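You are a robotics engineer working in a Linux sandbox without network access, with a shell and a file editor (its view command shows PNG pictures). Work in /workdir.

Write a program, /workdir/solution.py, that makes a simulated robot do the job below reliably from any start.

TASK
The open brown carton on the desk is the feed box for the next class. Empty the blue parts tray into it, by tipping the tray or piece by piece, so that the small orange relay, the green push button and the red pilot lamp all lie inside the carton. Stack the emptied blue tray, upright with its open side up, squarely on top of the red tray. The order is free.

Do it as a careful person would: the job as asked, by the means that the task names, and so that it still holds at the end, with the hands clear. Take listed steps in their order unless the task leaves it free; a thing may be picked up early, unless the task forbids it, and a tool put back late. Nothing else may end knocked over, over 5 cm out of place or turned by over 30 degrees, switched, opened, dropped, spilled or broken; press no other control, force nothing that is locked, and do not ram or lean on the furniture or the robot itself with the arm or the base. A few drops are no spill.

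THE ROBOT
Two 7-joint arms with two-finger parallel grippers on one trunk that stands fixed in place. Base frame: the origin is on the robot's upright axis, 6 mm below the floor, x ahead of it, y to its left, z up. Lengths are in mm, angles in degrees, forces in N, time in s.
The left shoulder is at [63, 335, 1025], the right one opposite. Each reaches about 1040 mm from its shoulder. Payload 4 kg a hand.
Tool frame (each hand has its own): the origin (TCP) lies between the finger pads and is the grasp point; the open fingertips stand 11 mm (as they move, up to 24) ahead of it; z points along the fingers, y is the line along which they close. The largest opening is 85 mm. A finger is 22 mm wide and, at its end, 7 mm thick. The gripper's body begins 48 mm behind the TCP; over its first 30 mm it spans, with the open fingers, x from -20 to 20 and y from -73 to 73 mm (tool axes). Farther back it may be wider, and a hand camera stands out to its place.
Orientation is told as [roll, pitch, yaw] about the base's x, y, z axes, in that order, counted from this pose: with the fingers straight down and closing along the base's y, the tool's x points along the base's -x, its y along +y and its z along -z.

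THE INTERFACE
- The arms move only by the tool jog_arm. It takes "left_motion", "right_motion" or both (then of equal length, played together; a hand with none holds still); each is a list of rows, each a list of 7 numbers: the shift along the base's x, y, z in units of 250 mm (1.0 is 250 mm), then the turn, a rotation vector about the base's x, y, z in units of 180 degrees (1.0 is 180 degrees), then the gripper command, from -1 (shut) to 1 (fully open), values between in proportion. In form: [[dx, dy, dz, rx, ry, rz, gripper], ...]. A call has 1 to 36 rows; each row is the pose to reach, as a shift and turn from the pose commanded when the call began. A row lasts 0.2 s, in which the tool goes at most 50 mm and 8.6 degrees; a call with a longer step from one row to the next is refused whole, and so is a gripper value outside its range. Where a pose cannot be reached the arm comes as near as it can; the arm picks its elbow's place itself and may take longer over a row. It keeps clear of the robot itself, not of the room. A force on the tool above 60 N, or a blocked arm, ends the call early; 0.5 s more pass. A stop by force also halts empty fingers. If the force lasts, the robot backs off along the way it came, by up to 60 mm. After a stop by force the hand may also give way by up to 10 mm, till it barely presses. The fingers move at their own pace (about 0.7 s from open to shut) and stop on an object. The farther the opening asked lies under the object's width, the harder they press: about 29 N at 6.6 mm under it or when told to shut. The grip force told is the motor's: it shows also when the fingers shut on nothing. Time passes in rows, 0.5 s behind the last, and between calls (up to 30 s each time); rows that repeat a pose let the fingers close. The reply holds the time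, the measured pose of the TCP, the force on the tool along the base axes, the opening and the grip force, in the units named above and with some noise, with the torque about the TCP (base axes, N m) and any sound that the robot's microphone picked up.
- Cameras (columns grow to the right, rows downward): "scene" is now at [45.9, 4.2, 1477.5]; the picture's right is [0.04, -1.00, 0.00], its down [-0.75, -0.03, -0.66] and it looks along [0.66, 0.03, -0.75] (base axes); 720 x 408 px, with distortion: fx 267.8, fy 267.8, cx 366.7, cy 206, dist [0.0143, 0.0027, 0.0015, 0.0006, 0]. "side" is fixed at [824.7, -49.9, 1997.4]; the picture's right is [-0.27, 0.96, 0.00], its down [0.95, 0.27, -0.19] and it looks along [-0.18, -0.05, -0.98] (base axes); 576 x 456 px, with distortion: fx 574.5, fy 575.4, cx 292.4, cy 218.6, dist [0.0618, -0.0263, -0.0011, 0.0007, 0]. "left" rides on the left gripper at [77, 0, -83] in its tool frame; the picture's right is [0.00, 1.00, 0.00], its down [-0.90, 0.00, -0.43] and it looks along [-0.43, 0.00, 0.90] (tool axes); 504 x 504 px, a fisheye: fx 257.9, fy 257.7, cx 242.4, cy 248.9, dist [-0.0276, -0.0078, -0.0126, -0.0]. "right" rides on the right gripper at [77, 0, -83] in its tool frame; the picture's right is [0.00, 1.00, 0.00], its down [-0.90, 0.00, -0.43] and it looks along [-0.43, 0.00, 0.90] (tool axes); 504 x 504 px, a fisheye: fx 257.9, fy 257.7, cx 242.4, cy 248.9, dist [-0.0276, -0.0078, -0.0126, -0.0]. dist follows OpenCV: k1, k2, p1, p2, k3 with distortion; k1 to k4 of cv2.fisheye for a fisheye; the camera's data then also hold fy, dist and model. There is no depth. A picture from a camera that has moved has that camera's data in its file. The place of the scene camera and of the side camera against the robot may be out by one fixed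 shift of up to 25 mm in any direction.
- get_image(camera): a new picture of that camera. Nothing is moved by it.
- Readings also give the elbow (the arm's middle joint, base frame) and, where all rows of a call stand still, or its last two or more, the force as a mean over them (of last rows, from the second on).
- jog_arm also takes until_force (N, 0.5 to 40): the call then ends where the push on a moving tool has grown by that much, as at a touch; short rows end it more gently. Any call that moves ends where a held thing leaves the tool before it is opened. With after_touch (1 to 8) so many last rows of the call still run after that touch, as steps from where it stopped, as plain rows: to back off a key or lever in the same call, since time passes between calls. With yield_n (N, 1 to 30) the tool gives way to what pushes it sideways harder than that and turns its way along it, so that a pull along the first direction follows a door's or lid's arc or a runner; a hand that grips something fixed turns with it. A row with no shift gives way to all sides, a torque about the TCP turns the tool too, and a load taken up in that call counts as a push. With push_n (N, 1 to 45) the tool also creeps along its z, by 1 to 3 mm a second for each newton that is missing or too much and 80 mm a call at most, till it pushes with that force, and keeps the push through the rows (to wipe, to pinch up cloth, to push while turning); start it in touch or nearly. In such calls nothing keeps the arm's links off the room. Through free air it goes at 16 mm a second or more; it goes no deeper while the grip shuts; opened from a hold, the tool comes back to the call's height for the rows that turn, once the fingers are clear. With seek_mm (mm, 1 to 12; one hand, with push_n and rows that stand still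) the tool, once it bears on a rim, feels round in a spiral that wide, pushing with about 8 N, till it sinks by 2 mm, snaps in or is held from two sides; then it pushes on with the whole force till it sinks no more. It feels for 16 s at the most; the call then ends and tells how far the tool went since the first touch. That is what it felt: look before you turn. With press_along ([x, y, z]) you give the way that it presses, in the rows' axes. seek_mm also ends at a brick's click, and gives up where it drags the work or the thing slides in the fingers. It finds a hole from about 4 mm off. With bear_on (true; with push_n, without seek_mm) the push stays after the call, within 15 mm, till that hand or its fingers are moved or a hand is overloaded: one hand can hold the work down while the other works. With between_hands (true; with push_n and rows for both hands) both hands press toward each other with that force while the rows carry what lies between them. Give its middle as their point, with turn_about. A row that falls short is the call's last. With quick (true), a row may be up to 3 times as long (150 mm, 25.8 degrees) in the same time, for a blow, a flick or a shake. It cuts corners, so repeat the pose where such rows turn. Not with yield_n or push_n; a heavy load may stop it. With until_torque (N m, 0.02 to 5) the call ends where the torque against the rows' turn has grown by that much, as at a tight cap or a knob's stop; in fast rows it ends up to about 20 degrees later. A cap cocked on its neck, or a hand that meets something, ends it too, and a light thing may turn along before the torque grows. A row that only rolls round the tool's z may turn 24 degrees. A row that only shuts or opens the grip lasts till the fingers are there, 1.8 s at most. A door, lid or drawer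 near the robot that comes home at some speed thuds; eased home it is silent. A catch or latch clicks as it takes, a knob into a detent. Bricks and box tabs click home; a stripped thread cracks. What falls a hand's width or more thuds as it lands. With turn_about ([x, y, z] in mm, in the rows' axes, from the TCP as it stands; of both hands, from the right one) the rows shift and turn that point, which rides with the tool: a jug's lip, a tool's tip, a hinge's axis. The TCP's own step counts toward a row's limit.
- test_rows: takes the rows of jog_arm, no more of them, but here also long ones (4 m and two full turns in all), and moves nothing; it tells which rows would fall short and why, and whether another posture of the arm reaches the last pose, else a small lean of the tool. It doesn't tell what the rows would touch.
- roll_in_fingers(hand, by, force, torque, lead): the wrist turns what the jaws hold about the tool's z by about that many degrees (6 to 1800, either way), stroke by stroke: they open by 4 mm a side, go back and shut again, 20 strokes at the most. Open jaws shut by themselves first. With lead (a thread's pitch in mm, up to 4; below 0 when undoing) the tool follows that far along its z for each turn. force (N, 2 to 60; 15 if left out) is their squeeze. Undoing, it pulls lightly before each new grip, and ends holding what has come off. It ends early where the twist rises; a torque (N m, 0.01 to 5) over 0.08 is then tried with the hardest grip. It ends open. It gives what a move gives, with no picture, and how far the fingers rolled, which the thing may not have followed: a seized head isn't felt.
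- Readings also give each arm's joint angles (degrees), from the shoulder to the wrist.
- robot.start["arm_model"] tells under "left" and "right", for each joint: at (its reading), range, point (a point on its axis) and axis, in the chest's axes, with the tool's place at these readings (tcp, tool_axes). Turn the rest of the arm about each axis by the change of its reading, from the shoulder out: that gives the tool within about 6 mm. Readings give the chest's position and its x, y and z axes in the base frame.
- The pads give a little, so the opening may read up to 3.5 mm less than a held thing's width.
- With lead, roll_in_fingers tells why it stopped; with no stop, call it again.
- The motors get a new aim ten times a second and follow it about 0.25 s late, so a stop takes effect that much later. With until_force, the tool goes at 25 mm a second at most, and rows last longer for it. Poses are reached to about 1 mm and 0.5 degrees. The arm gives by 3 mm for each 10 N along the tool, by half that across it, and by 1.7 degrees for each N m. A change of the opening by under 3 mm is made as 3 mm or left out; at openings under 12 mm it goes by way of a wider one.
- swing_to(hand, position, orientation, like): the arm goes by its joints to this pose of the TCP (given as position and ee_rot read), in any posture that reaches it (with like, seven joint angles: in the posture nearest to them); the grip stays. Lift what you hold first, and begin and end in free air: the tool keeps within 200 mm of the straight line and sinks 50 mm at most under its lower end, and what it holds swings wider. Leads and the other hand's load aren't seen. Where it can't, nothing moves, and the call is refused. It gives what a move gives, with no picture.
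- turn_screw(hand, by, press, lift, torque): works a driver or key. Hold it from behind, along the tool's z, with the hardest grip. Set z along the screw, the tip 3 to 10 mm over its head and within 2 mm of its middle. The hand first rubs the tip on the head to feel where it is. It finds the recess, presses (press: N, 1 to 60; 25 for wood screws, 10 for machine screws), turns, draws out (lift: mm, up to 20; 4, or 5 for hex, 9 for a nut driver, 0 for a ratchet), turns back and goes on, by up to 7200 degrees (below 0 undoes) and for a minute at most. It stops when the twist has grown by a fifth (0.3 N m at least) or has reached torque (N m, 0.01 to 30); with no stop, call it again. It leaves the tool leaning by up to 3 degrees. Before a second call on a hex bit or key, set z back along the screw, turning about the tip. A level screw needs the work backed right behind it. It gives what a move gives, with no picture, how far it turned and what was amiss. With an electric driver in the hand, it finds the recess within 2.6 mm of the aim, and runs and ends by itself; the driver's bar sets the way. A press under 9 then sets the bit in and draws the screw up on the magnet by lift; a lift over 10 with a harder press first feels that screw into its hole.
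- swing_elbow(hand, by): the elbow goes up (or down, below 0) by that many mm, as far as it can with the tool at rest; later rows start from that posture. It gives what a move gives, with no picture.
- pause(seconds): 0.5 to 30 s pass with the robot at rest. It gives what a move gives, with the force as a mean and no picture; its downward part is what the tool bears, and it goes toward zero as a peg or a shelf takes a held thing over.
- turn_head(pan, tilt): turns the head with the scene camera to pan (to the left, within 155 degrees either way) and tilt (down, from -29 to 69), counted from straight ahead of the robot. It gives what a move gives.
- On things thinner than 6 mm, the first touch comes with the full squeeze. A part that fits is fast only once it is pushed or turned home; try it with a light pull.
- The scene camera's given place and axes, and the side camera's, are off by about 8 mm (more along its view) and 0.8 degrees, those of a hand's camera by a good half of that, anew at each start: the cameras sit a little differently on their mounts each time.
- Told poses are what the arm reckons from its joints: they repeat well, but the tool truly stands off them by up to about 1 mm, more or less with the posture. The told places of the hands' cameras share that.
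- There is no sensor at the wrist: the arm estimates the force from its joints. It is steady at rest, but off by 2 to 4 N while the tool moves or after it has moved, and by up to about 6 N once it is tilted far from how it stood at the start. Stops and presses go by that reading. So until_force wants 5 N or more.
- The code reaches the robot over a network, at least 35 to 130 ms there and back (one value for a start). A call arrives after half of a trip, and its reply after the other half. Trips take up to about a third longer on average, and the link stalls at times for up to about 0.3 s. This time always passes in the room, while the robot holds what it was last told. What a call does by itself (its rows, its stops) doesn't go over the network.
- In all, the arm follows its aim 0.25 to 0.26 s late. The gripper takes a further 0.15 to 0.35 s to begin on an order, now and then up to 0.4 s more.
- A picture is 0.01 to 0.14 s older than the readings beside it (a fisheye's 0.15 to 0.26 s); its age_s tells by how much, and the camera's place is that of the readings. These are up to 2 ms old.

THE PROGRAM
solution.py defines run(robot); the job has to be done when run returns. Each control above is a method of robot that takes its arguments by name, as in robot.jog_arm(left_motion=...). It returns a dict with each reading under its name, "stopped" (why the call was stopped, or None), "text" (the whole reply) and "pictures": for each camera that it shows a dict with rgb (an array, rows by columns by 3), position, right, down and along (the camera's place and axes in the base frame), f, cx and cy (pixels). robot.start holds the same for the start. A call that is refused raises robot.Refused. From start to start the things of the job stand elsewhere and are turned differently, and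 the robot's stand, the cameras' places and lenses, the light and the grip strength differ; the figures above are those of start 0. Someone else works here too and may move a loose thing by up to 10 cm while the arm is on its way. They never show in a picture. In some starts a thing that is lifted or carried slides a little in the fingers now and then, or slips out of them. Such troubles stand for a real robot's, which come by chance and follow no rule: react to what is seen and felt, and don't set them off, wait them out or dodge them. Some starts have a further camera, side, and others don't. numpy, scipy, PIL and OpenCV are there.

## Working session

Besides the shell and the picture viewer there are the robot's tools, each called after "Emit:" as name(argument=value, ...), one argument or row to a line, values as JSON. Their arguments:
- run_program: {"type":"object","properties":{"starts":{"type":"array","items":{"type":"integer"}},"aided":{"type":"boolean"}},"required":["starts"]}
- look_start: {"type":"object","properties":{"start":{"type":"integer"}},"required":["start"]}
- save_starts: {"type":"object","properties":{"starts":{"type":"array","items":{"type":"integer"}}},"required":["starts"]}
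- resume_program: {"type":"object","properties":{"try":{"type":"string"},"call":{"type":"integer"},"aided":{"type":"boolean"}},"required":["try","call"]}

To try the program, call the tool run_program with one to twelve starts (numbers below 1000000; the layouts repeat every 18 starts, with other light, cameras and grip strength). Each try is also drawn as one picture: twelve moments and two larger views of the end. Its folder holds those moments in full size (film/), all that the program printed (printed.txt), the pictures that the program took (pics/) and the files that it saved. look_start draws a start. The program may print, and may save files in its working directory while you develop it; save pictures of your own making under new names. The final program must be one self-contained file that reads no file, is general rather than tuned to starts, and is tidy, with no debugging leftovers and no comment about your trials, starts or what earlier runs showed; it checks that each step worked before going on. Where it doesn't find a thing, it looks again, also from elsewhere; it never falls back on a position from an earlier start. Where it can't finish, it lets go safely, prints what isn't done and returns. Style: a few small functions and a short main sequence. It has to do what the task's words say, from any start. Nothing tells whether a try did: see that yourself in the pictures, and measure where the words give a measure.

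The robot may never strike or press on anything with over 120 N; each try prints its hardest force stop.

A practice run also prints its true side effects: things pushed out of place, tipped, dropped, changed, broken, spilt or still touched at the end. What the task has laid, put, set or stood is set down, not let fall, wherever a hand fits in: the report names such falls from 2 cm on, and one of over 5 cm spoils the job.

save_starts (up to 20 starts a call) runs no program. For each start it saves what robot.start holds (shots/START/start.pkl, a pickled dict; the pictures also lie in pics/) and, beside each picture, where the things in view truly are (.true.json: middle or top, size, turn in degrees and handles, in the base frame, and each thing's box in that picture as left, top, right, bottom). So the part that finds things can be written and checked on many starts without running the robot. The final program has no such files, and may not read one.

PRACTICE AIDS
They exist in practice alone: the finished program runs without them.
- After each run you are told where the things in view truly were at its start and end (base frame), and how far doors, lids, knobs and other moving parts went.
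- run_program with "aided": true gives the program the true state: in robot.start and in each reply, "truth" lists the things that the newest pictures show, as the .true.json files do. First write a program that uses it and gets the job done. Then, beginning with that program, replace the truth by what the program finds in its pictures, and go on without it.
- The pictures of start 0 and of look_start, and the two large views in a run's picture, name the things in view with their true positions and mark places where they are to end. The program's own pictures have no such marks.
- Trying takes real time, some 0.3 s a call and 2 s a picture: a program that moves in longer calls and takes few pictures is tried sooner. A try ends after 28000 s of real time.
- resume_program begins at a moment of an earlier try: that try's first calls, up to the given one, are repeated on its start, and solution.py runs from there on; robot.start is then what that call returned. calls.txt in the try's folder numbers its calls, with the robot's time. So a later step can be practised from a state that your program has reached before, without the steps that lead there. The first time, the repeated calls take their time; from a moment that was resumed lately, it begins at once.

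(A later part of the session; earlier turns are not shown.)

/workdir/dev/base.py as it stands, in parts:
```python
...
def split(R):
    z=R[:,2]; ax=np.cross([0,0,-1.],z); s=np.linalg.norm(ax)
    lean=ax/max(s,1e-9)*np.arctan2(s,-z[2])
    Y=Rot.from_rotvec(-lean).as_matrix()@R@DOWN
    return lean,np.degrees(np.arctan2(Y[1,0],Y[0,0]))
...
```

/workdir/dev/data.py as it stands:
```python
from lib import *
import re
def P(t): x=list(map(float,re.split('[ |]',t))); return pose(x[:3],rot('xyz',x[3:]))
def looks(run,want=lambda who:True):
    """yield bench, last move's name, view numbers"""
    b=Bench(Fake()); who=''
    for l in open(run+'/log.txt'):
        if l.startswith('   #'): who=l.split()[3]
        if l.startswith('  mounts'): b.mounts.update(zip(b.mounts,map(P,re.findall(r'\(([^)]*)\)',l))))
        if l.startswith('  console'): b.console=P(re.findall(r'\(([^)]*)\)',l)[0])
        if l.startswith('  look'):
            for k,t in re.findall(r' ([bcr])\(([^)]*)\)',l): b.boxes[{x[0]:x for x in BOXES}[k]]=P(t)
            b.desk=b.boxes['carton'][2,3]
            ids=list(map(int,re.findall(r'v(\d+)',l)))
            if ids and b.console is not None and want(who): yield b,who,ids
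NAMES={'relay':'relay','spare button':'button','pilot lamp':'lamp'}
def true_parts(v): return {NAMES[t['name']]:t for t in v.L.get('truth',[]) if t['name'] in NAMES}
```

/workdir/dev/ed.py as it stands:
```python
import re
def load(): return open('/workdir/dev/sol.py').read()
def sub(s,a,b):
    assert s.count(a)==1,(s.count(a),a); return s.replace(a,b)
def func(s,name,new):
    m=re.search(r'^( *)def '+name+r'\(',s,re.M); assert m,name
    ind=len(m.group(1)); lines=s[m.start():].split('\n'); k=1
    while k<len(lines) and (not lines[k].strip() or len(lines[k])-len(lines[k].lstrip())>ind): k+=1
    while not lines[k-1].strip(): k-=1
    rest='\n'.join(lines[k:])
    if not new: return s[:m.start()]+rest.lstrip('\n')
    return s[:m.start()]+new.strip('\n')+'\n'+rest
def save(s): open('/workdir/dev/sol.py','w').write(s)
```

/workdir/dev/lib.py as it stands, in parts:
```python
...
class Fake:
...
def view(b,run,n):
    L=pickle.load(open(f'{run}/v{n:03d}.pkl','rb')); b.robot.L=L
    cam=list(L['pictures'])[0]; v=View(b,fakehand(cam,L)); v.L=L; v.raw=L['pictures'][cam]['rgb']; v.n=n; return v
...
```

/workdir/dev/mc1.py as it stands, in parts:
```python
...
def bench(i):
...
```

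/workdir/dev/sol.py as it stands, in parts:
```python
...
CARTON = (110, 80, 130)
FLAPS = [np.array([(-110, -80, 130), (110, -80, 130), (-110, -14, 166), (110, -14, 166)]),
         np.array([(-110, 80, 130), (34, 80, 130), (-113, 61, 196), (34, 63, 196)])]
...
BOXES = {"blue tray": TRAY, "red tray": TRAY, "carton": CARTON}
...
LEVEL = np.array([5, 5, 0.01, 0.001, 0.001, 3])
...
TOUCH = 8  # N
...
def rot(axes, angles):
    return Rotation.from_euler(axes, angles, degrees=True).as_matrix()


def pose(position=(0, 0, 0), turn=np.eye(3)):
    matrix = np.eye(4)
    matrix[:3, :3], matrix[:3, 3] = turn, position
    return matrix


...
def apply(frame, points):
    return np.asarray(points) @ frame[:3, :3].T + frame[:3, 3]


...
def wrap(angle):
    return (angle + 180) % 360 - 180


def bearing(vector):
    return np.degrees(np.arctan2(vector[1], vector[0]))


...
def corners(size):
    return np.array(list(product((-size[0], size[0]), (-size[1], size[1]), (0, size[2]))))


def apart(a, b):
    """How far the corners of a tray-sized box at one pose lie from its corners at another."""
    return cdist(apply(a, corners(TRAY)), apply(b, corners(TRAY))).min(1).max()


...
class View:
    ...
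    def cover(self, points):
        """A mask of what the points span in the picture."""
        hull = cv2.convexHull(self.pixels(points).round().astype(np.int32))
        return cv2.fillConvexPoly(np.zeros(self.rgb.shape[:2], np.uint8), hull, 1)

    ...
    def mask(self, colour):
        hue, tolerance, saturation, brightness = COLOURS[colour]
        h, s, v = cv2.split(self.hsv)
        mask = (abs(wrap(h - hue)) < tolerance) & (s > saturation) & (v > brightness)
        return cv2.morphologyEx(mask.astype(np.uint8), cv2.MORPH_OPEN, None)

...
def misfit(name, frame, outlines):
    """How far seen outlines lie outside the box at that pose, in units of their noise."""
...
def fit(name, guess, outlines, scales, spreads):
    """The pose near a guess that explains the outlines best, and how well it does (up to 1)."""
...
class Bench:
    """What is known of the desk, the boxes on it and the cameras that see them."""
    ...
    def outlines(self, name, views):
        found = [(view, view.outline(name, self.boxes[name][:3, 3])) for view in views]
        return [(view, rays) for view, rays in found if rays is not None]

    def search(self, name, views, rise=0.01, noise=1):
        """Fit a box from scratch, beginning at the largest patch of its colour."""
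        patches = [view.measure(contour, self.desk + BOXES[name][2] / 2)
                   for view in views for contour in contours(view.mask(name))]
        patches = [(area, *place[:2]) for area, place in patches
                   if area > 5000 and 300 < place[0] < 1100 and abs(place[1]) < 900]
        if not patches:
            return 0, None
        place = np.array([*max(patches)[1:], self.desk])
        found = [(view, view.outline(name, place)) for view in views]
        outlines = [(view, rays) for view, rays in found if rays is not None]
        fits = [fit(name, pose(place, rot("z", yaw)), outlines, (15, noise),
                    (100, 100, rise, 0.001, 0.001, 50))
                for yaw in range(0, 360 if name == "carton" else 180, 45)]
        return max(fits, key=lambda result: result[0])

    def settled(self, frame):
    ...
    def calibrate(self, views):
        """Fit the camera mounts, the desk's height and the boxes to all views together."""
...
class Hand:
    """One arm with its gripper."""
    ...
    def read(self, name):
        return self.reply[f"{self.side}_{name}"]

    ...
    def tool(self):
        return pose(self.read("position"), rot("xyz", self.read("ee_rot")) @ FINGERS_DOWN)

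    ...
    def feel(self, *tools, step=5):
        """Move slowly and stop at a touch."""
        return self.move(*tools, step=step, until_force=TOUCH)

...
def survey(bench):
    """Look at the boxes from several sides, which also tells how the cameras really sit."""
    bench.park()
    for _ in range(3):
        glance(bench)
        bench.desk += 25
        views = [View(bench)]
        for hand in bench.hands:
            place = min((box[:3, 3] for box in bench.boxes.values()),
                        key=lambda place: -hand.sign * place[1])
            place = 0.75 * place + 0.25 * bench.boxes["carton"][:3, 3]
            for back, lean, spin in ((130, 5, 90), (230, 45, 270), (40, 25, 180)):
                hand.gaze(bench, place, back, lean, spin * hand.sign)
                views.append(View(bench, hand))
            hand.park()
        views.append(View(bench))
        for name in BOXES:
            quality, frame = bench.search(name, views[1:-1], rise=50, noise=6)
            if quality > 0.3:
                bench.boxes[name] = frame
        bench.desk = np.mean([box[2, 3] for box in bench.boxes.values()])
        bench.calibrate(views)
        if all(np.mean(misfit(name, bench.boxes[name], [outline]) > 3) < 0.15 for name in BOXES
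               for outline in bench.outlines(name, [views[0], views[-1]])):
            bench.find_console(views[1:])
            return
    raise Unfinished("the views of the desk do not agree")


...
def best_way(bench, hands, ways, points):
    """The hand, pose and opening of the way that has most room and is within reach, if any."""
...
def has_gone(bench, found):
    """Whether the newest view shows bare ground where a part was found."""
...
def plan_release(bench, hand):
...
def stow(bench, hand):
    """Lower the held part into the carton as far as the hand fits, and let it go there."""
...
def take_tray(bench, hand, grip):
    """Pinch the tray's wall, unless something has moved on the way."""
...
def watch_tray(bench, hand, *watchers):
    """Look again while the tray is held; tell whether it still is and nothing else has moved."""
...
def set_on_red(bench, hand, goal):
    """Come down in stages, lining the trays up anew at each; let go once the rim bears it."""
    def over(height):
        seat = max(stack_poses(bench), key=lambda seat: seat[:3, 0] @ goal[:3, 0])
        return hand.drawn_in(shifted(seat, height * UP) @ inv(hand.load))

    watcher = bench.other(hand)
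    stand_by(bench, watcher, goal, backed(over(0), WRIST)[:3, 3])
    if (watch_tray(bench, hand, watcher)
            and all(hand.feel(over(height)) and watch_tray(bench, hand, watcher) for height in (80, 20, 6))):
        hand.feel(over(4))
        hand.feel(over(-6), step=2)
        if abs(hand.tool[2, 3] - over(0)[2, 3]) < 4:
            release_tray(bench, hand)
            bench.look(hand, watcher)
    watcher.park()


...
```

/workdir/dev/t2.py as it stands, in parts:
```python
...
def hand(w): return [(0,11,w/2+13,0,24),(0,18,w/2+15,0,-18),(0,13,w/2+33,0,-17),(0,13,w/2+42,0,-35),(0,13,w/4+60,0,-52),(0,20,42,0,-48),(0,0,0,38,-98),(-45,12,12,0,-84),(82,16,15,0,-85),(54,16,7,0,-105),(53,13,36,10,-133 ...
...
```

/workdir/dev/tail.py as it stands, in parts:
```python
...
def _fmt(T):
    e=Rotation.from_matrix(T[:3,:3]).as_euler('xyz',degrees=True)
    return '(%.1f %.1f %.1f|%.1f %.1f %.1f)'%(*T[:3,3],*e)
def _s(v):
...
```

View /workdir/runs/018_start108/film.png

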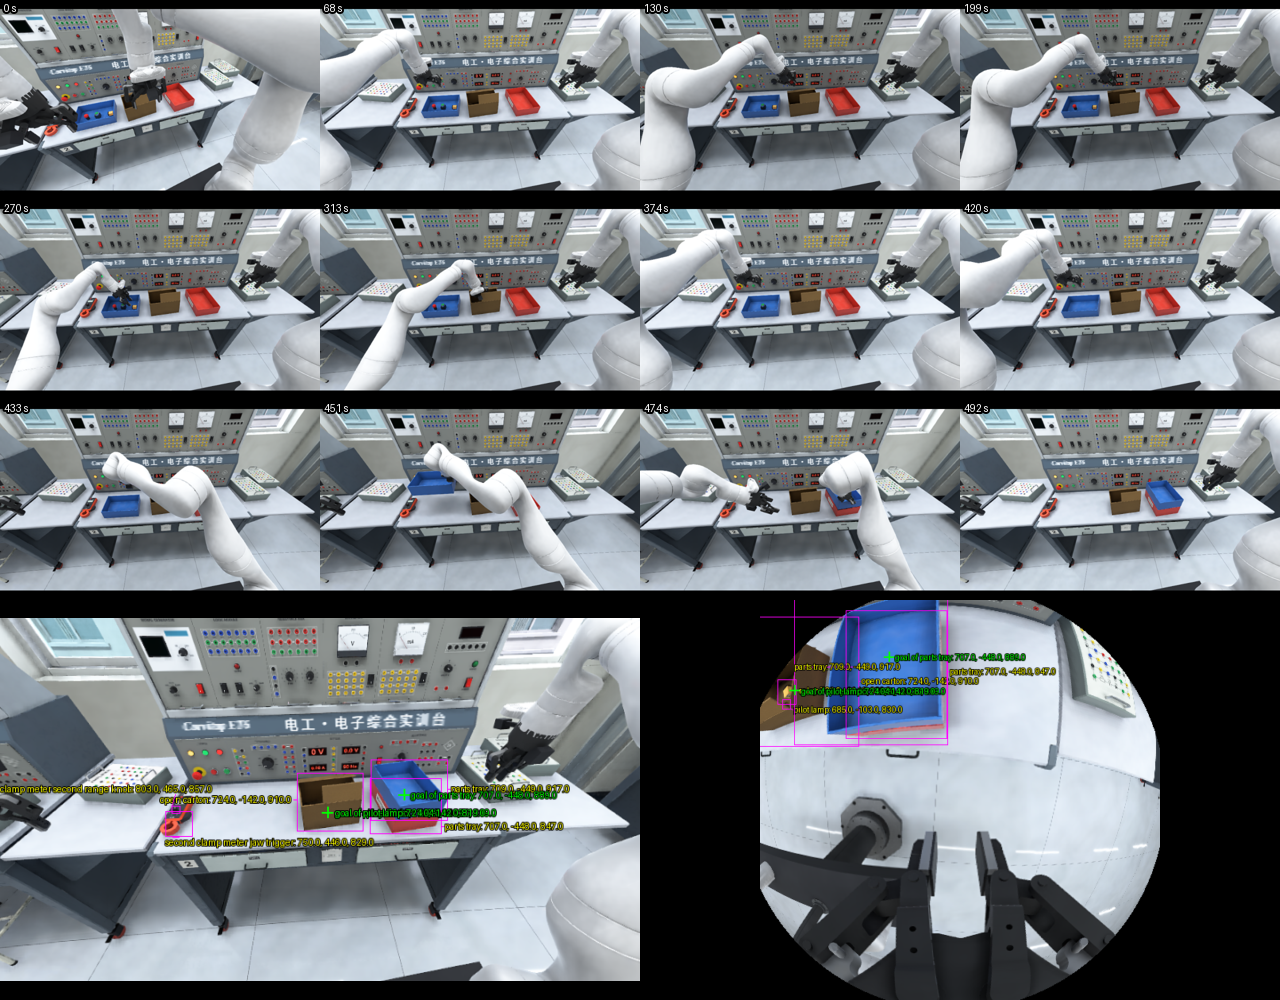

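```bash
cd /workdir/runs; grep -E '^  look|plan_release|stow/feel' 018_start108/log.txt | sed -E 's/ b\([^)]*\) [^ ]*//; s/ r\(.*//; s/ o [0-9].*STOP.*/ STOP/; s/ o [0-9].*//' | head -24;  grep -E '^  look' 018_start108/log.txt | sed -E 's/.* c\([^)]* ([^ )]*)\).*/\1/' | tr '\n' ' '; echo; for r in 018_*; do echo -n "$r "; grep -E '^  look \[\]' $r/log.txt | sed -E 's/.* c\([^)]* ([^ )]*)\).*/\1/' | tr '\n' ' '; echo; done
```

```text
  look [] None c(717.5 -107.7 805.3|-0.0 0.0 91.7) 1/1.00/0.00
  look [] None c(704.9 -118.7 812.3|0.0 -0.0 -88.4) 1/1.00/0.00
  look [v10 v11] 0.79 c(705.2 -118.9 812.3|0.0 0.0 -88.3) 258/0.86/0.07
  look [v12 v13] 1.03 c(705.6 -119.1 812.3|-0.0 -0.0 -88.5) 233/0.89/0.06
plan_release left -> (734.2 -154.6 932.0|31.1 7.9 -176.3) 4s
plan_release right -> (742.3 -88.2 916.0|0.0 16.0 -178.5) 5s
  look [v14 v15] 0.55 c(705.6 -119.1 812.3|-0.0 -0.0 -88.5) 161/0.91/0.05
  look [v16 v17] 1.49 c(705.6 -119.1 812.3|-0.0 -0.0 -88.5) 162/0.90/0.04
plan_release left -> (734.2 -154.6 932.0|31.1 7.9 -176.3) 0s
  look [v18 v19] 2.55 c(706.0 -118.8 812.3|-0.0 0.0 -88.1) 244/0.83/0.07
   #45 t109 L stow/feel [721.0, -106.6, 1018.0] STOP
  look [v20 v21] 5.94 c(707.7 -123.4 812.3|-0.0 0.0 -88.5) 242/0.81/0.08
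plan_release left -> (744.9 -127.7 932.6|28.4 15.4 -174.6) 0s
  look [v22 v23] 0.58 c(707.3 -123.7 812.3|0.0 -0.0 -88.5) 246/0.89/0.05
   #53 t118 L stow/feel [720.2, -86.7, 1016.3] STOP
  look [v24 v25] 2.16 c(708.5 -125.1 812.3|0.0 0.0 -88.4) 254/0.87/0.05
plan_release left -> (745.6 -129.3 932.6|28.4 15.4 -174.5) 0s
  look [v26 v27] 0.19 c(708.5 -125.2 812.3|0.0 0.0 -88.4) 242/0.89/0.06
   #61 t127 L stow/feel [720.7, -89.5, 1014.4] STOP
  look [v28 v29] 3.32 c(710.1 -127.6 812.3|0.0 0.0 -88.6) 260/0.88/0.05
plan_release left -> (747.2 -131.9 932.6|28.4 15.4 -174.6) 0s
  look [v30 v31] 0.55 c(710.3 -127.6 812.3|0.0 0.0 -88.5) 256/0.90/0.04
   #69 t136 L stow/feel [723.6, -92.3, 1012.8] STOP
  look [v32 v33] 2.05 c(711.4 -129.3 812.3|0.0 0.0 -88.5) 250/0.87/0.06
91.7 -88.4 -88.3 -88.5 -88.5 -88.5 -88.1 -88.5 -88.5 -88.4 -88.4 -88.6 -88.5 -88.5 -88.6 -88.6 -88.6 -88.4 -88.6 -88.6 -88.6 -88.7 -88.8 -88.8 -89.0 -89.0 -88.8 -89.1 -88.8 -89.0 90.7 90.6 90.6 90.6 90.5 90.5 90.5 90.6 90.6 90.5 90.6 90.5 90.5 90.4 90.4 90.6 90.6 90.5 90.5 90.6 90.5 90.5 90.7 91.0 91.1 91.1 90.4 90.3 90.3 90.4 90.3 90.3 
018_start100 2.5 2.5 
018_start101 3.6 2.9 
018_start102 11.7 11.5 
018_start103 1.5 2.1 
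018_start104 83.8 83.8 
018_start105 -3.2 -3.6 
018_start106 -20.8 -21.1 
018_start107 104.4 105.3 
018_start108 91.7 -88.4 
018_start109 -17.5 -17.0 
018_start110 -110.3 -109.9 
018_start111 -24.9 -24.0 
```

```bash
cd /workdir/dev; cat > flip.py <<'E'
from data import *
for run in sorted(glob.glob('/workdir/runs/01[3478]*')):
    b=Bench(Fake()); L=open(run+'/log.txt').read().split('\n')
    k=[i for i,l in enumerate(L) if l.startswith('  mounts')][0]
    b.mounts.update(zip(b.mounts,map(P,re.findall(r'\(([^)]*)\)',L[k]))))
    for c,t in re.findall(r' ([bcr])\(([^)]*)\)',L[k-1]): b.boxes[{x[0]:x for x in BOXES}[c]]=P(t)
    b.desk=b.boxes['carton'][2,3]; vs=[view(b,run,n) for n in range(2,10)]; o=b.outlines('carton',vs)
    F=[fit('carton',b.boxes['carton']@pose(turn=rot('z',t)),o,(3,1),LEVEL) for t in(0,180)]
    per=[]
    for bb,who,ids in looks(run):
        if ids[0]%3: continue
        oo=bb.outlines('carton',[view(bb,run,n) for n in ids])
        if oo: per.append([np.mean(misfit('carton',bb.boxes['carton']@pose(turn=rot('z',t)),oo)>4) for t in(0,180)])
    d=np.diff(per,axis=1)[:,0]
    print(run[-12:],'%4d'%bearing(b.boxes['carton'][:3,0]),'q %.2f %.2f'%(F[0][0],F[1][0]),'out',[round(float(np.mean(misfit('carton',f,o)>4)),3) for _,f in F],'looks',np.percentile(d,(0,10,50)).round(2))
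E
python flip.py
```

```text
/013_start11    2 q 0.96 0.72 out [0.0, 0.084] looks [0.   0.03 0.13]
/013_start14   83 q 0.97 0.92 out [0.0, 0.019] looks [0.   0.   0.01]
/013_start15   -3 q 0.99 0.76 out [0.0, 0.082] looks [0.02 0.03 0.05]
/013_start16  -20 q 0.99 0.71 out [0.0, 0.089] looks [0.01 0.09 0.15]
/013_start17  105 q 0.96 0.87 out [0.001, 0.039] looks [0.01 0.02 0.02]
s/013_start2 -110 q 0.86 0.51 out [0.017, 0.179] looks [0.02 0.1  0.19]
s/013_start3  -24 q 0.95 0.77 out [0.006, 0.074] looks [0.04 0.04 0.06]
s/013_start7   14 q 0.99 0.80 out [0.0, 0.061] looks [0.   0.02 0.06]
/014_start11    2 q 0.95 0.70 out [0.005, 0.087] looks [0.   0.06 0.11]
/014_start16  -20 q 0.97 0.68 out [0.0, 0.105] looks [0.01 0.09 0.12]
/014_start17  105 q 0.97 0.86 out [0.001, 0.042] looks [0.   0.01 0.02]
s/014_start2 -109 q 0.89 0.52 out [0.015, 0.181] looks [0.12 0.16 0.2 ]
s/017_start1  -17 q 0.95 0.77 out [0.004, 0.067] looks [0.06 0.06 0.07]
/017_start10    2 q 0.98 0.73 out [0.004, 0.069] looks [0.   0.02 0.07]
s/017_start2 -109 q 0.85 0.51 out [0.024, 0.185] looks [0.2 0.2 0.2]
s/017_start4    0 q 0.91 0.77 out [0.012, 0.072] looks [0.05 0.06 0.09]
s/017_start6    5 q 0.98 0.75 out [0.0, 0.071] looks [0.   0.   0.04]
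018_start100    2 q 0.96 0.74 out [0.0, 0.074] looks [0.   0.   0.08]
018_start101    2 q 0.95 0.68 out [0.003, 0.102] looks [0.   0.06 0.13]
018_start102   11 q 0.99 0.74 out [0.0, 0.072] looks [0.02 0.03 0.07]
018_start103    2 q 0.98 0.74 out [0.0, 0.067] looks [0.   0.   0.07]
018_start104   83 q 0.98 0.94 out [0.002, 0.025] looks [0.01 0.01 0.03]
018_start105   -3 q 0.98 0.75 out [0.0, 0.084] looks [0.01 0.02 0.06]
018_start106  -21 q 0.96 0.68 out [0.007, 0.1] looks [0.   0.03 0.1 ]
018_start107  105 q 0.96 0.90 out [0.003, 0.019] looks [0.   0.   0.02]
018_start108  -88 q 0.86 0.96 out [0.039, 0.0] looks [-0.06 -0.05  0.03]
018_start109  -17 q 0.95 0.73 out [0.005, 0.089] looks [0.11 0.11 0.16]
018_start110 -109 q 0.91 0.67 out [0.004, 0.131] looks [0.1  0.12 0.17]
018_start111  -24 q 0.97 0.79 out [0.001, 0.063] looks [0.03 0.03 0.04]
```

```bash
cd /workdir/dev; cat > flip2.py <<'E'
from data import *
def marg(T,vs):
    n=d=0
    for v in vs:
        A,B=[sum(v.cover(apply(T@pose(turn=rot('z',t)),body)) for body in(corners(CARTON),*FLAPS))>0 for t in(0,180)]
        m=v.mask('carton')>0; n+=int((A==m).sum())-int((B==m).sum()); d+=(A!=B).sum()
    return n/max(d,1)
for run in sorted(glob.glob('/workdir/runs/01[23478]*')):
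    b=Bench(Fake()); L=open(run+'/log.txt').read().split('\n')
    k=[i for i,l in enumerate(L) if l.startswith('  mounts')][0]
    b.mounts.update(zip(b.mounts,map(P,re.findall(r'\(([^)]*)\)',L[k]))))
    for c,t in re.findall(r' ([bcr])\(([^)]*)\)',L[k-1]): b.boxes[{x[0]:x for x in BOXES}[c]]=P(t)
    b.desk=b.boxes['carton'][2,3]; vs=[view(b,run,n) for n in range(2,10)]
    print(run[-9:].split('start')[1],'%d'%bearing(b.boxes['carton'][:3,0]),'%.2f'%marg(b.boxes['carton'],vs),end=' | ')
E
python flip2.py
```

```text
11 2 0.82 | 12 11 0.86 | 13 2 0.83 | 3 -24 0.82 | 6 5 0.81 | 7 14 0.83 | 11 2 0.81 | 14 83 0.87 | 15 -3 0.83 | 16 -20 0.84 | 17 105 0.88 | 2 -110 0.73 | 3 -24 0.82 | 7 14 0.84 | 11 2 0.81 | 16 -20 0.84 | 17 105 0.87 | 2 -109 0.70 | 1 -17 0.83 | 10 2 0.82 | 2 -109 0.71 | 4 0 0.83 | 6 5 0.80 | 100 2 0.83 | 101 2 0.81 | 102 11 0.84 | 103 2 0.81 | 104 83 0.89 | 105 -3 0.83 | 106 -21 0.85 | 107 105 0.88 | 108 -88 -0.86 | 109 -17 0.82 | 110 -109 0.70 | 111 -24 0.83 | 
```

```bash
cd /workdir/dev; python - <<'E'
from ed import *
s=load()
s=sub(s,'''        fits = [fit(name, pose(place, rot("z", yaw)), outlines, (15, noise),
                    (100, 100, rise, 0.001, 0.001, 50))
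                for yaw in range(0, 360 if name == "carton" else 180, 45)]
        return max(fits, key=lambda result: result[0])
''','''        yaws = np.arange(0, 360, 45)
        if name in self.boxes:
            yaws = bearing(self.boxes[name][:3, 0]) + np.array([-65, -20, 20, 65])
        fits = [fit(name, pose(place, rot("z", yaw)), outlines, (15, noise),
                    (100, 100, rise, 0.001, 0.001, 50)) for yaw in yaws]
        return max(fits, key=lambda result: result[0])

    def orient_carton(self, views):
        """Only its flaps tell which way round the carton stands: take the way that fills them."""
        def match(frame):
            bodies = [apply(frame, body) for body in (corners(CARTON), *FLAPS)]
            return sum(np.sum(view.mask("carton") == (sum(map(view.cover, bodies)) > 0))
                       for view in views)

        self.boxes["carton"] = max((self.boxes["carton"] @ pose(turn=rot("z", turn))
                                    for turn in (0, 180)), key=match)
''')
s=sub(s,'''        bench.calibrate(views)
''','''        bench.orient_carton(views[1:-1])
        bench.calibrate(views)
''')
save(s)
E
cat > resurvey.py <<'E'
from data import *
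from flip2m import marg
class R(Fake):
    def turn_head(s,**k): pass
    def get_image(s,camera):
        s.n+=1; L=pickle.load(open(f'{s.run}/v{s.n:03d}.pkl','rb'))
        if camera!='scene': s.b.hands[camera=='right'].reply=L['last']
        return L
Hand.gaze=lambda *a:None; Hand.park=lambda *a:None
oc=Bench.orient_carton
def w(b,vs): m=marg(b.boxes['carton'],vs); oc(b,vs); print('%.2f'%m,end=' ')
Bench.orient_carton=w
g=sol.glance
def gl(b):
    g(b)
    if FL: b.boxes['carton']=b.boxes['carton']@pose(turn=rot('z',180))
sol.glance=gl
FL=int(sys.argv[2])
for run in sorted(glob.glob('/workdir/runs/'+sys.argv[1])):
    r=R(); r.run=run; r.n=0; b=r.b=Bench(r); b0,_,_=next(looks(run))
    print(run.split('start')[1],end=' ')
    try: survey(b); print(round(wrap(bearing(b.boxes['carton'][:3,0])-bearing(b0.boxes['carton'][:3,0]))),'%.1f %.1f'%(max(apart(b.boxes[n],b0.boxes[n]) for n in BOXES),b.desk-b0.desk),end=' | ')
    except Exception as e: print('ERR',repr(e),end=' | ')
E
sed -n 1,7p flip2.py > flip2m.py; (python resurvey.py '01[78]*' 0 > /tmp/a & python resurvey.py '01[78]*' 1 > /tmp/b; wait); cat /tmp/a; echo; cat /tmp/b
```

```text
1 0.75 0 0.2 -0.0 | 10 0.79 0 0.1 0.0 | 2 0.62 0 0.2 0.0 | 4 0.74 0 0.2 0.0 | 6 0.68 0 0.1 0.0 | 100 0.74 0 0.9 -0.0 | 101 0.82 0 1.9 -0.0 | 102 0.81 0 0.8 0.0 | 103 0.81 0 1.0 -0.0 | 104 0.88 0 1.5 0.0 | 105 0.75 0 0.7 -0.0 | 106 0.84 0 1.3 -0.0 | 107 0.90 0 1.0 -0.0 | 108 0.81 -180 3.9 -1.3 | 109 0.82 0 1.5 0.0 | 110 0.65 0 1.4 0.0 | 111 0.75 0 1.6 -0.0 | 
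1 -0.75 0 0.2 -0.0 | 10 -0.74 0 0.1 0.0 | 2 -0.60 0 0.2 0.0 | 4 -0.73 0 0.2 0.0 | 6 -0.64 0 0.1 0.0 | 100 -0.73 0 0.9 -0.0 | 101 -0.82 0 1.9 -0.0 | 102 -0.78 0 0.8 0.0 | 103 -0.76 0 1.0 -0.0 | 104 -0.86 0 1.5 0.0 | 105 -0.70 0 0.7 -0.0 | 106 -0.83 0 1.3 -0.0 | 107 -0.90 0 1.0 -0.0 | 108 -0.79 -180 3.9 -1.3 | 109 -0.83 0 1.5 0.0 | 110 -0.62 0 1.4 0.0 | 111 -0.70 0 1.6 -0.0 | 
```

```bash
cd /workdir/runs; awk '/#137 t/{p=1} p' 018_start104/log.txt | grep -vE 'ELBOW' | sed -E 's/ q \[[^]]*\]//; s/ c\([^)]*\) [^ ]*//; s/STOP.*/STOP/' | cut -c1-170 | head -24; echo; grep -B7 -A5 'take_tray.*False' 018_start110/log.txt | sed -E 's/ q \[[^]]*\]//; s/ c\(.*//; s/STOP.*/STOP/' | cut -c1-170; grep find_part 018_start100/log.txt 018_start103/log.txt | cut -c1-120
```

```text
plan_grip -> [left (3.7 88.0 58.6|0.0 18.0 180.0)] 0s
   #191 t378 L take_tray/approach [561.6, 333.6, 1072.5] o 26.0
   #192 t380 L ELBOW [561.8, 333.7, 1072.7] o 26.0 NOTE left hand out of reach, approached as far as the arm can: row 1
  look [v94 v95] 1.70 b(647.1 355.1 807.2|-0.0 0.0 95.2) 314/0.97/0.00
   #195 t388 L approach/feel [562.0, 333.5, 917.7] o 26.0
  look [v96 v97] 87.84 b(607.8 432.8 807.4|-0.0 0.0 95.5) 299/0.99/0.00
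   #198 t391 L take_tray/withdraw [563.4, 316.4, 1072.4] o 26.0
take_tray left (3.7 88.0 58.6|0.0 18.0 180.0) -> False 1s
   #199 t396 L park/park [480.4, 559.9, 1129.6] o 26.0
  look [v98] 0.00 b(607.8 432.8 807.4|-0.0 0.0 95.5) 205/1.00/0.00
stacked -> False 0s
plan_grip -> [left (3.7 88.0 58.6|0.0 18.0 180.0)] 0s
   #201 t401 L take_tray/approach [522.1, 411.2, 1072.6] o 26.0
018_start100/log.txt:find_part -> S(lamp blue tray [686.7 250.3] [32. 33.] 19) 1s
018_start100/log.txt:find_part -> S(button blue tray [693.2 180.9] [29. 32.] 5) 0s
018_start100/log.txt:find_part -> S(relay blue tray [700.4  90.9] [31. 37.] 6) 1s
018_start100/log.txt:find_part -> S(button blue tray [728.8 274.7] [33. 28.] 85) 1s
018_start100/log.txt:find_part -> None 1s
018_start100/log.txt:find_part [] -> None 0s
018_start100/log.txt:find_part [] -> None 0s
018_start103/log.txt:find_part -> S(lamp blue tray [743.9 256.6] [34. 33.] 84) 1s
018_start103/log.txt:find_part -> S(button blue tray [749.7 187.4] [29. 31.] 7) 0s
018_start103/log.txt:find_part -> S(relay blue tray [757.2  97. ] [33. 39.] 6) 1s
018_start103/log.txt:find_part -> S(button blue tray [707.4 158.2] [30. 32.] 2) 1s
018_start103/log.txt:find_part -> None 1s
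018_start103/log.txt:find_part [] -> None 0s
018_start103/log.txt:find_part [] -> None 0s
```

```bash
cd /workdir/runs; grep -B14 -A16 '#144 t' 018_start104/log.txt | grep -vE 'ELBOW' | sed -E 's/ q \[[^]]*\]//; s/ c\([^)]*\) [^ ]*//; s/STOP.*/STOP/' | cut -c1-170
```

```text
take_tray right (-128.0 -5.4 59.3|-0.0 27.0 90.0) -> True 2s
   #122 t257 R pass_tray_on/carry [704.0, -8.8, 1087.1] o 3.9
  look [v63 v64] 4.49 b(706.5 116.6 1025.5|-0.8 0.7 86.9) 260/0.88/0.02 r(639.5 -460.6 802.6|0.0 -0.0 0.1) 198/0.60/0.00
   #125 t264 R pass_tray_on/carry [514.0, -466.0, 1087.8] o 3.9
   #126 t268 L set_on_red/stand_by [500.4, -28.1, 1068.2] o 85.0
  look [v65 v66 v67] 4.84 b(640.5 -458.8 1029.1|-0.2 -0.1 0.4) 266/0.89/0.00 r(638.5 -460.2 802.6|0.0 0.0 0.6) 192/0.98/0.00
   #131 t274 R set_on_red/feel [512.1, -468.0, 1011.5] o 3.9
  look [v68 v69 v70] 5.35 b(638.4 -459.2 952.6|1.1 1.0 0.4) 287/0.86/0.00 r(638.4 -461.3 802.6|-0.0 -0.0 0.2) 143/0.95/0.01
   #135 t279 R set_on_red/feel [510.5, -469.0, 949.0] o 3.9
  look [v71 v72 v73] 4.82 b(637.4 -460.3 893.0|2.1 0.2 0.1) 281/0.83/0.00 r(638.4 -461.6 802.6|-0.0 -0.0 -0.0) 92/0.96/0.00
   #139 t282 R set_on_red/feel [511.6, -467.6, 934.9] o 3.9
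  look [v74 v75 v76] 0.53 b(638.8 -461.4 879.4|0.3 -0.0 -0.1) 197/0.77/0.00 r(638.4 -461.6 802.6|-0.0 -0.0 -0.0) 38/0.87/0.00
   #143 t284 R set_on_red/feel [511.7, -467.7, 934.5] o 3.9
   #144 t285 R set_on_red/feel [511.3, -467.5, 931.9] o 3.9 STOP
   #146 t291 L set_on_red/park [479.8, 560.3, 1129.7] o 85.0
set_on_red right (639.2 -460.1 872.6|0.0 -0.0 0.3) -> None 2s
   #147 t293 R pass_tray_on/carry [511.1, -467.5, 1006.4] o 3.9
  look [v77 v78] 3.13 b(637.7 -460.1 951.5|-0.3 -0.3 0.5) 212/0.84/0.00 r(638.4 -461.6 802.6|-0.0 -0.0 -0.0) 63/0.90/0.02
   #150 t295 R pass_tray_on/carry [512.5, -468.6, 1008.4] o 3.9
   #151 t299 L set_on_red/stand_by [500.1, -15.8, 1067.9] o 85.0
  look [v79 v80 v81] 3.10 b(639.5 -462.2 951.7|0.2 0.6 -0.2) 224/0.90/0.00 r(638.3 -461.5 802.6|-0.0 0.0 -0.2) 149/0.94/0.00
   #156 t302 R set_on_red/feel [510.9, -467.6, 1008.4] o 3.9
  look [v82 v83 v84] 0.71 b(638.1 -461.8 952.5|-0.3 0.3 -0.4) 288/0.84/0.00 r(638.3 -461.5 802.6|-0.0 0.0 -0.2) 145/0.95/0.00
   #160 t307 R set_on_red/feel [510.1, -468.5, 947.6] o 3.9
  look [v85 v86 v87] 2.83 b(638.4 -461.6 893.3|1.2 -0.7 -0.0) 246/0.80/0.00 r(638.3 -461.5 802.6|-0.0 -0.0 -0.1) 91/0.96/0.00
   #164 t309 R set_on_red/feel [510.9, -466.9, 934.3] o 3.9
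  look [v88 v89 v90] 1.52 b(637.9 -461.2 878.7|-0.1 -0.2 0.1) 210/0.75/0.00 r(638.3 -461.5 802.6|-0.0 -0.0 -0.1) 37/0.86/0.00
   #168 t311 R set_on_red/feel [510.6, -466.9, 933.7] o 3.9
   #169 t312 R set_on_red/feel [510.7, -466.3, 931.9] o 3.9 STOP
```

```bash
cd /workdir/dev; python - <<'E'
from ed import *
s=load()
s=sub(s,'''            and all(hand.feel(over(height)) and watch_tray(bench, hand, watcher) for height in (80, 20, 6))):
        hand.feel(over(4))
        hand.feel(over(-6), step=2)
        if abs(hand.tool[2, 3] - over(0)[2, 3]) < 4:
''','''            and all(hand.feel(over(height)) and watch_tray(bench, hand, watcher)
                    for height in (80, 22, 10))):
        hand.feel(over(8))
        hand.feel(over(-9), step=2)
        if -6 < (hand.tool - over(0))[2, 3] < 7:
''')
save(s)
E
cat sol.py tail.py > ../solution.py
cat > sm3.sh <<'E'
#!/bin/bash
cd /workdir/runs
for r in $1_*; do echo -n "== ${r#*start}: "; grep -E '^[a-z]|STOP|NOTE|SWING' $r/log.txt | grep -vE 'ELBOW|heard: thud$|^(has_gone.*False|stow.*True|pick|find_part|best_way.*\||plan_release.*\||survey|take_tray.*True|cpu|stacked|plan_grip)|(set_on_red|drag)/feel.*force on the tool' | sed -E 's/ q \[[^]]*\]//; s/STOP stopped in row [0-9]+ \([a-z]+ hand\): the force on the tool changed.*/TOUCH/; s/STOP stopped in row [0-9]+ \([a-z]+ hand\): the held.*/SLIP/; s/^(drag|set_on_red|has_gone|take_tray).*/\1/; s/ [0-9]+s$//; s/\.[0-9]//g; s/ t[0-9]+//' | cut -c1-160 | tr '\n' ';' | tr -s ' '; echo; done
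E
chmod +x sm3.sh
```

```text
(no output)
```

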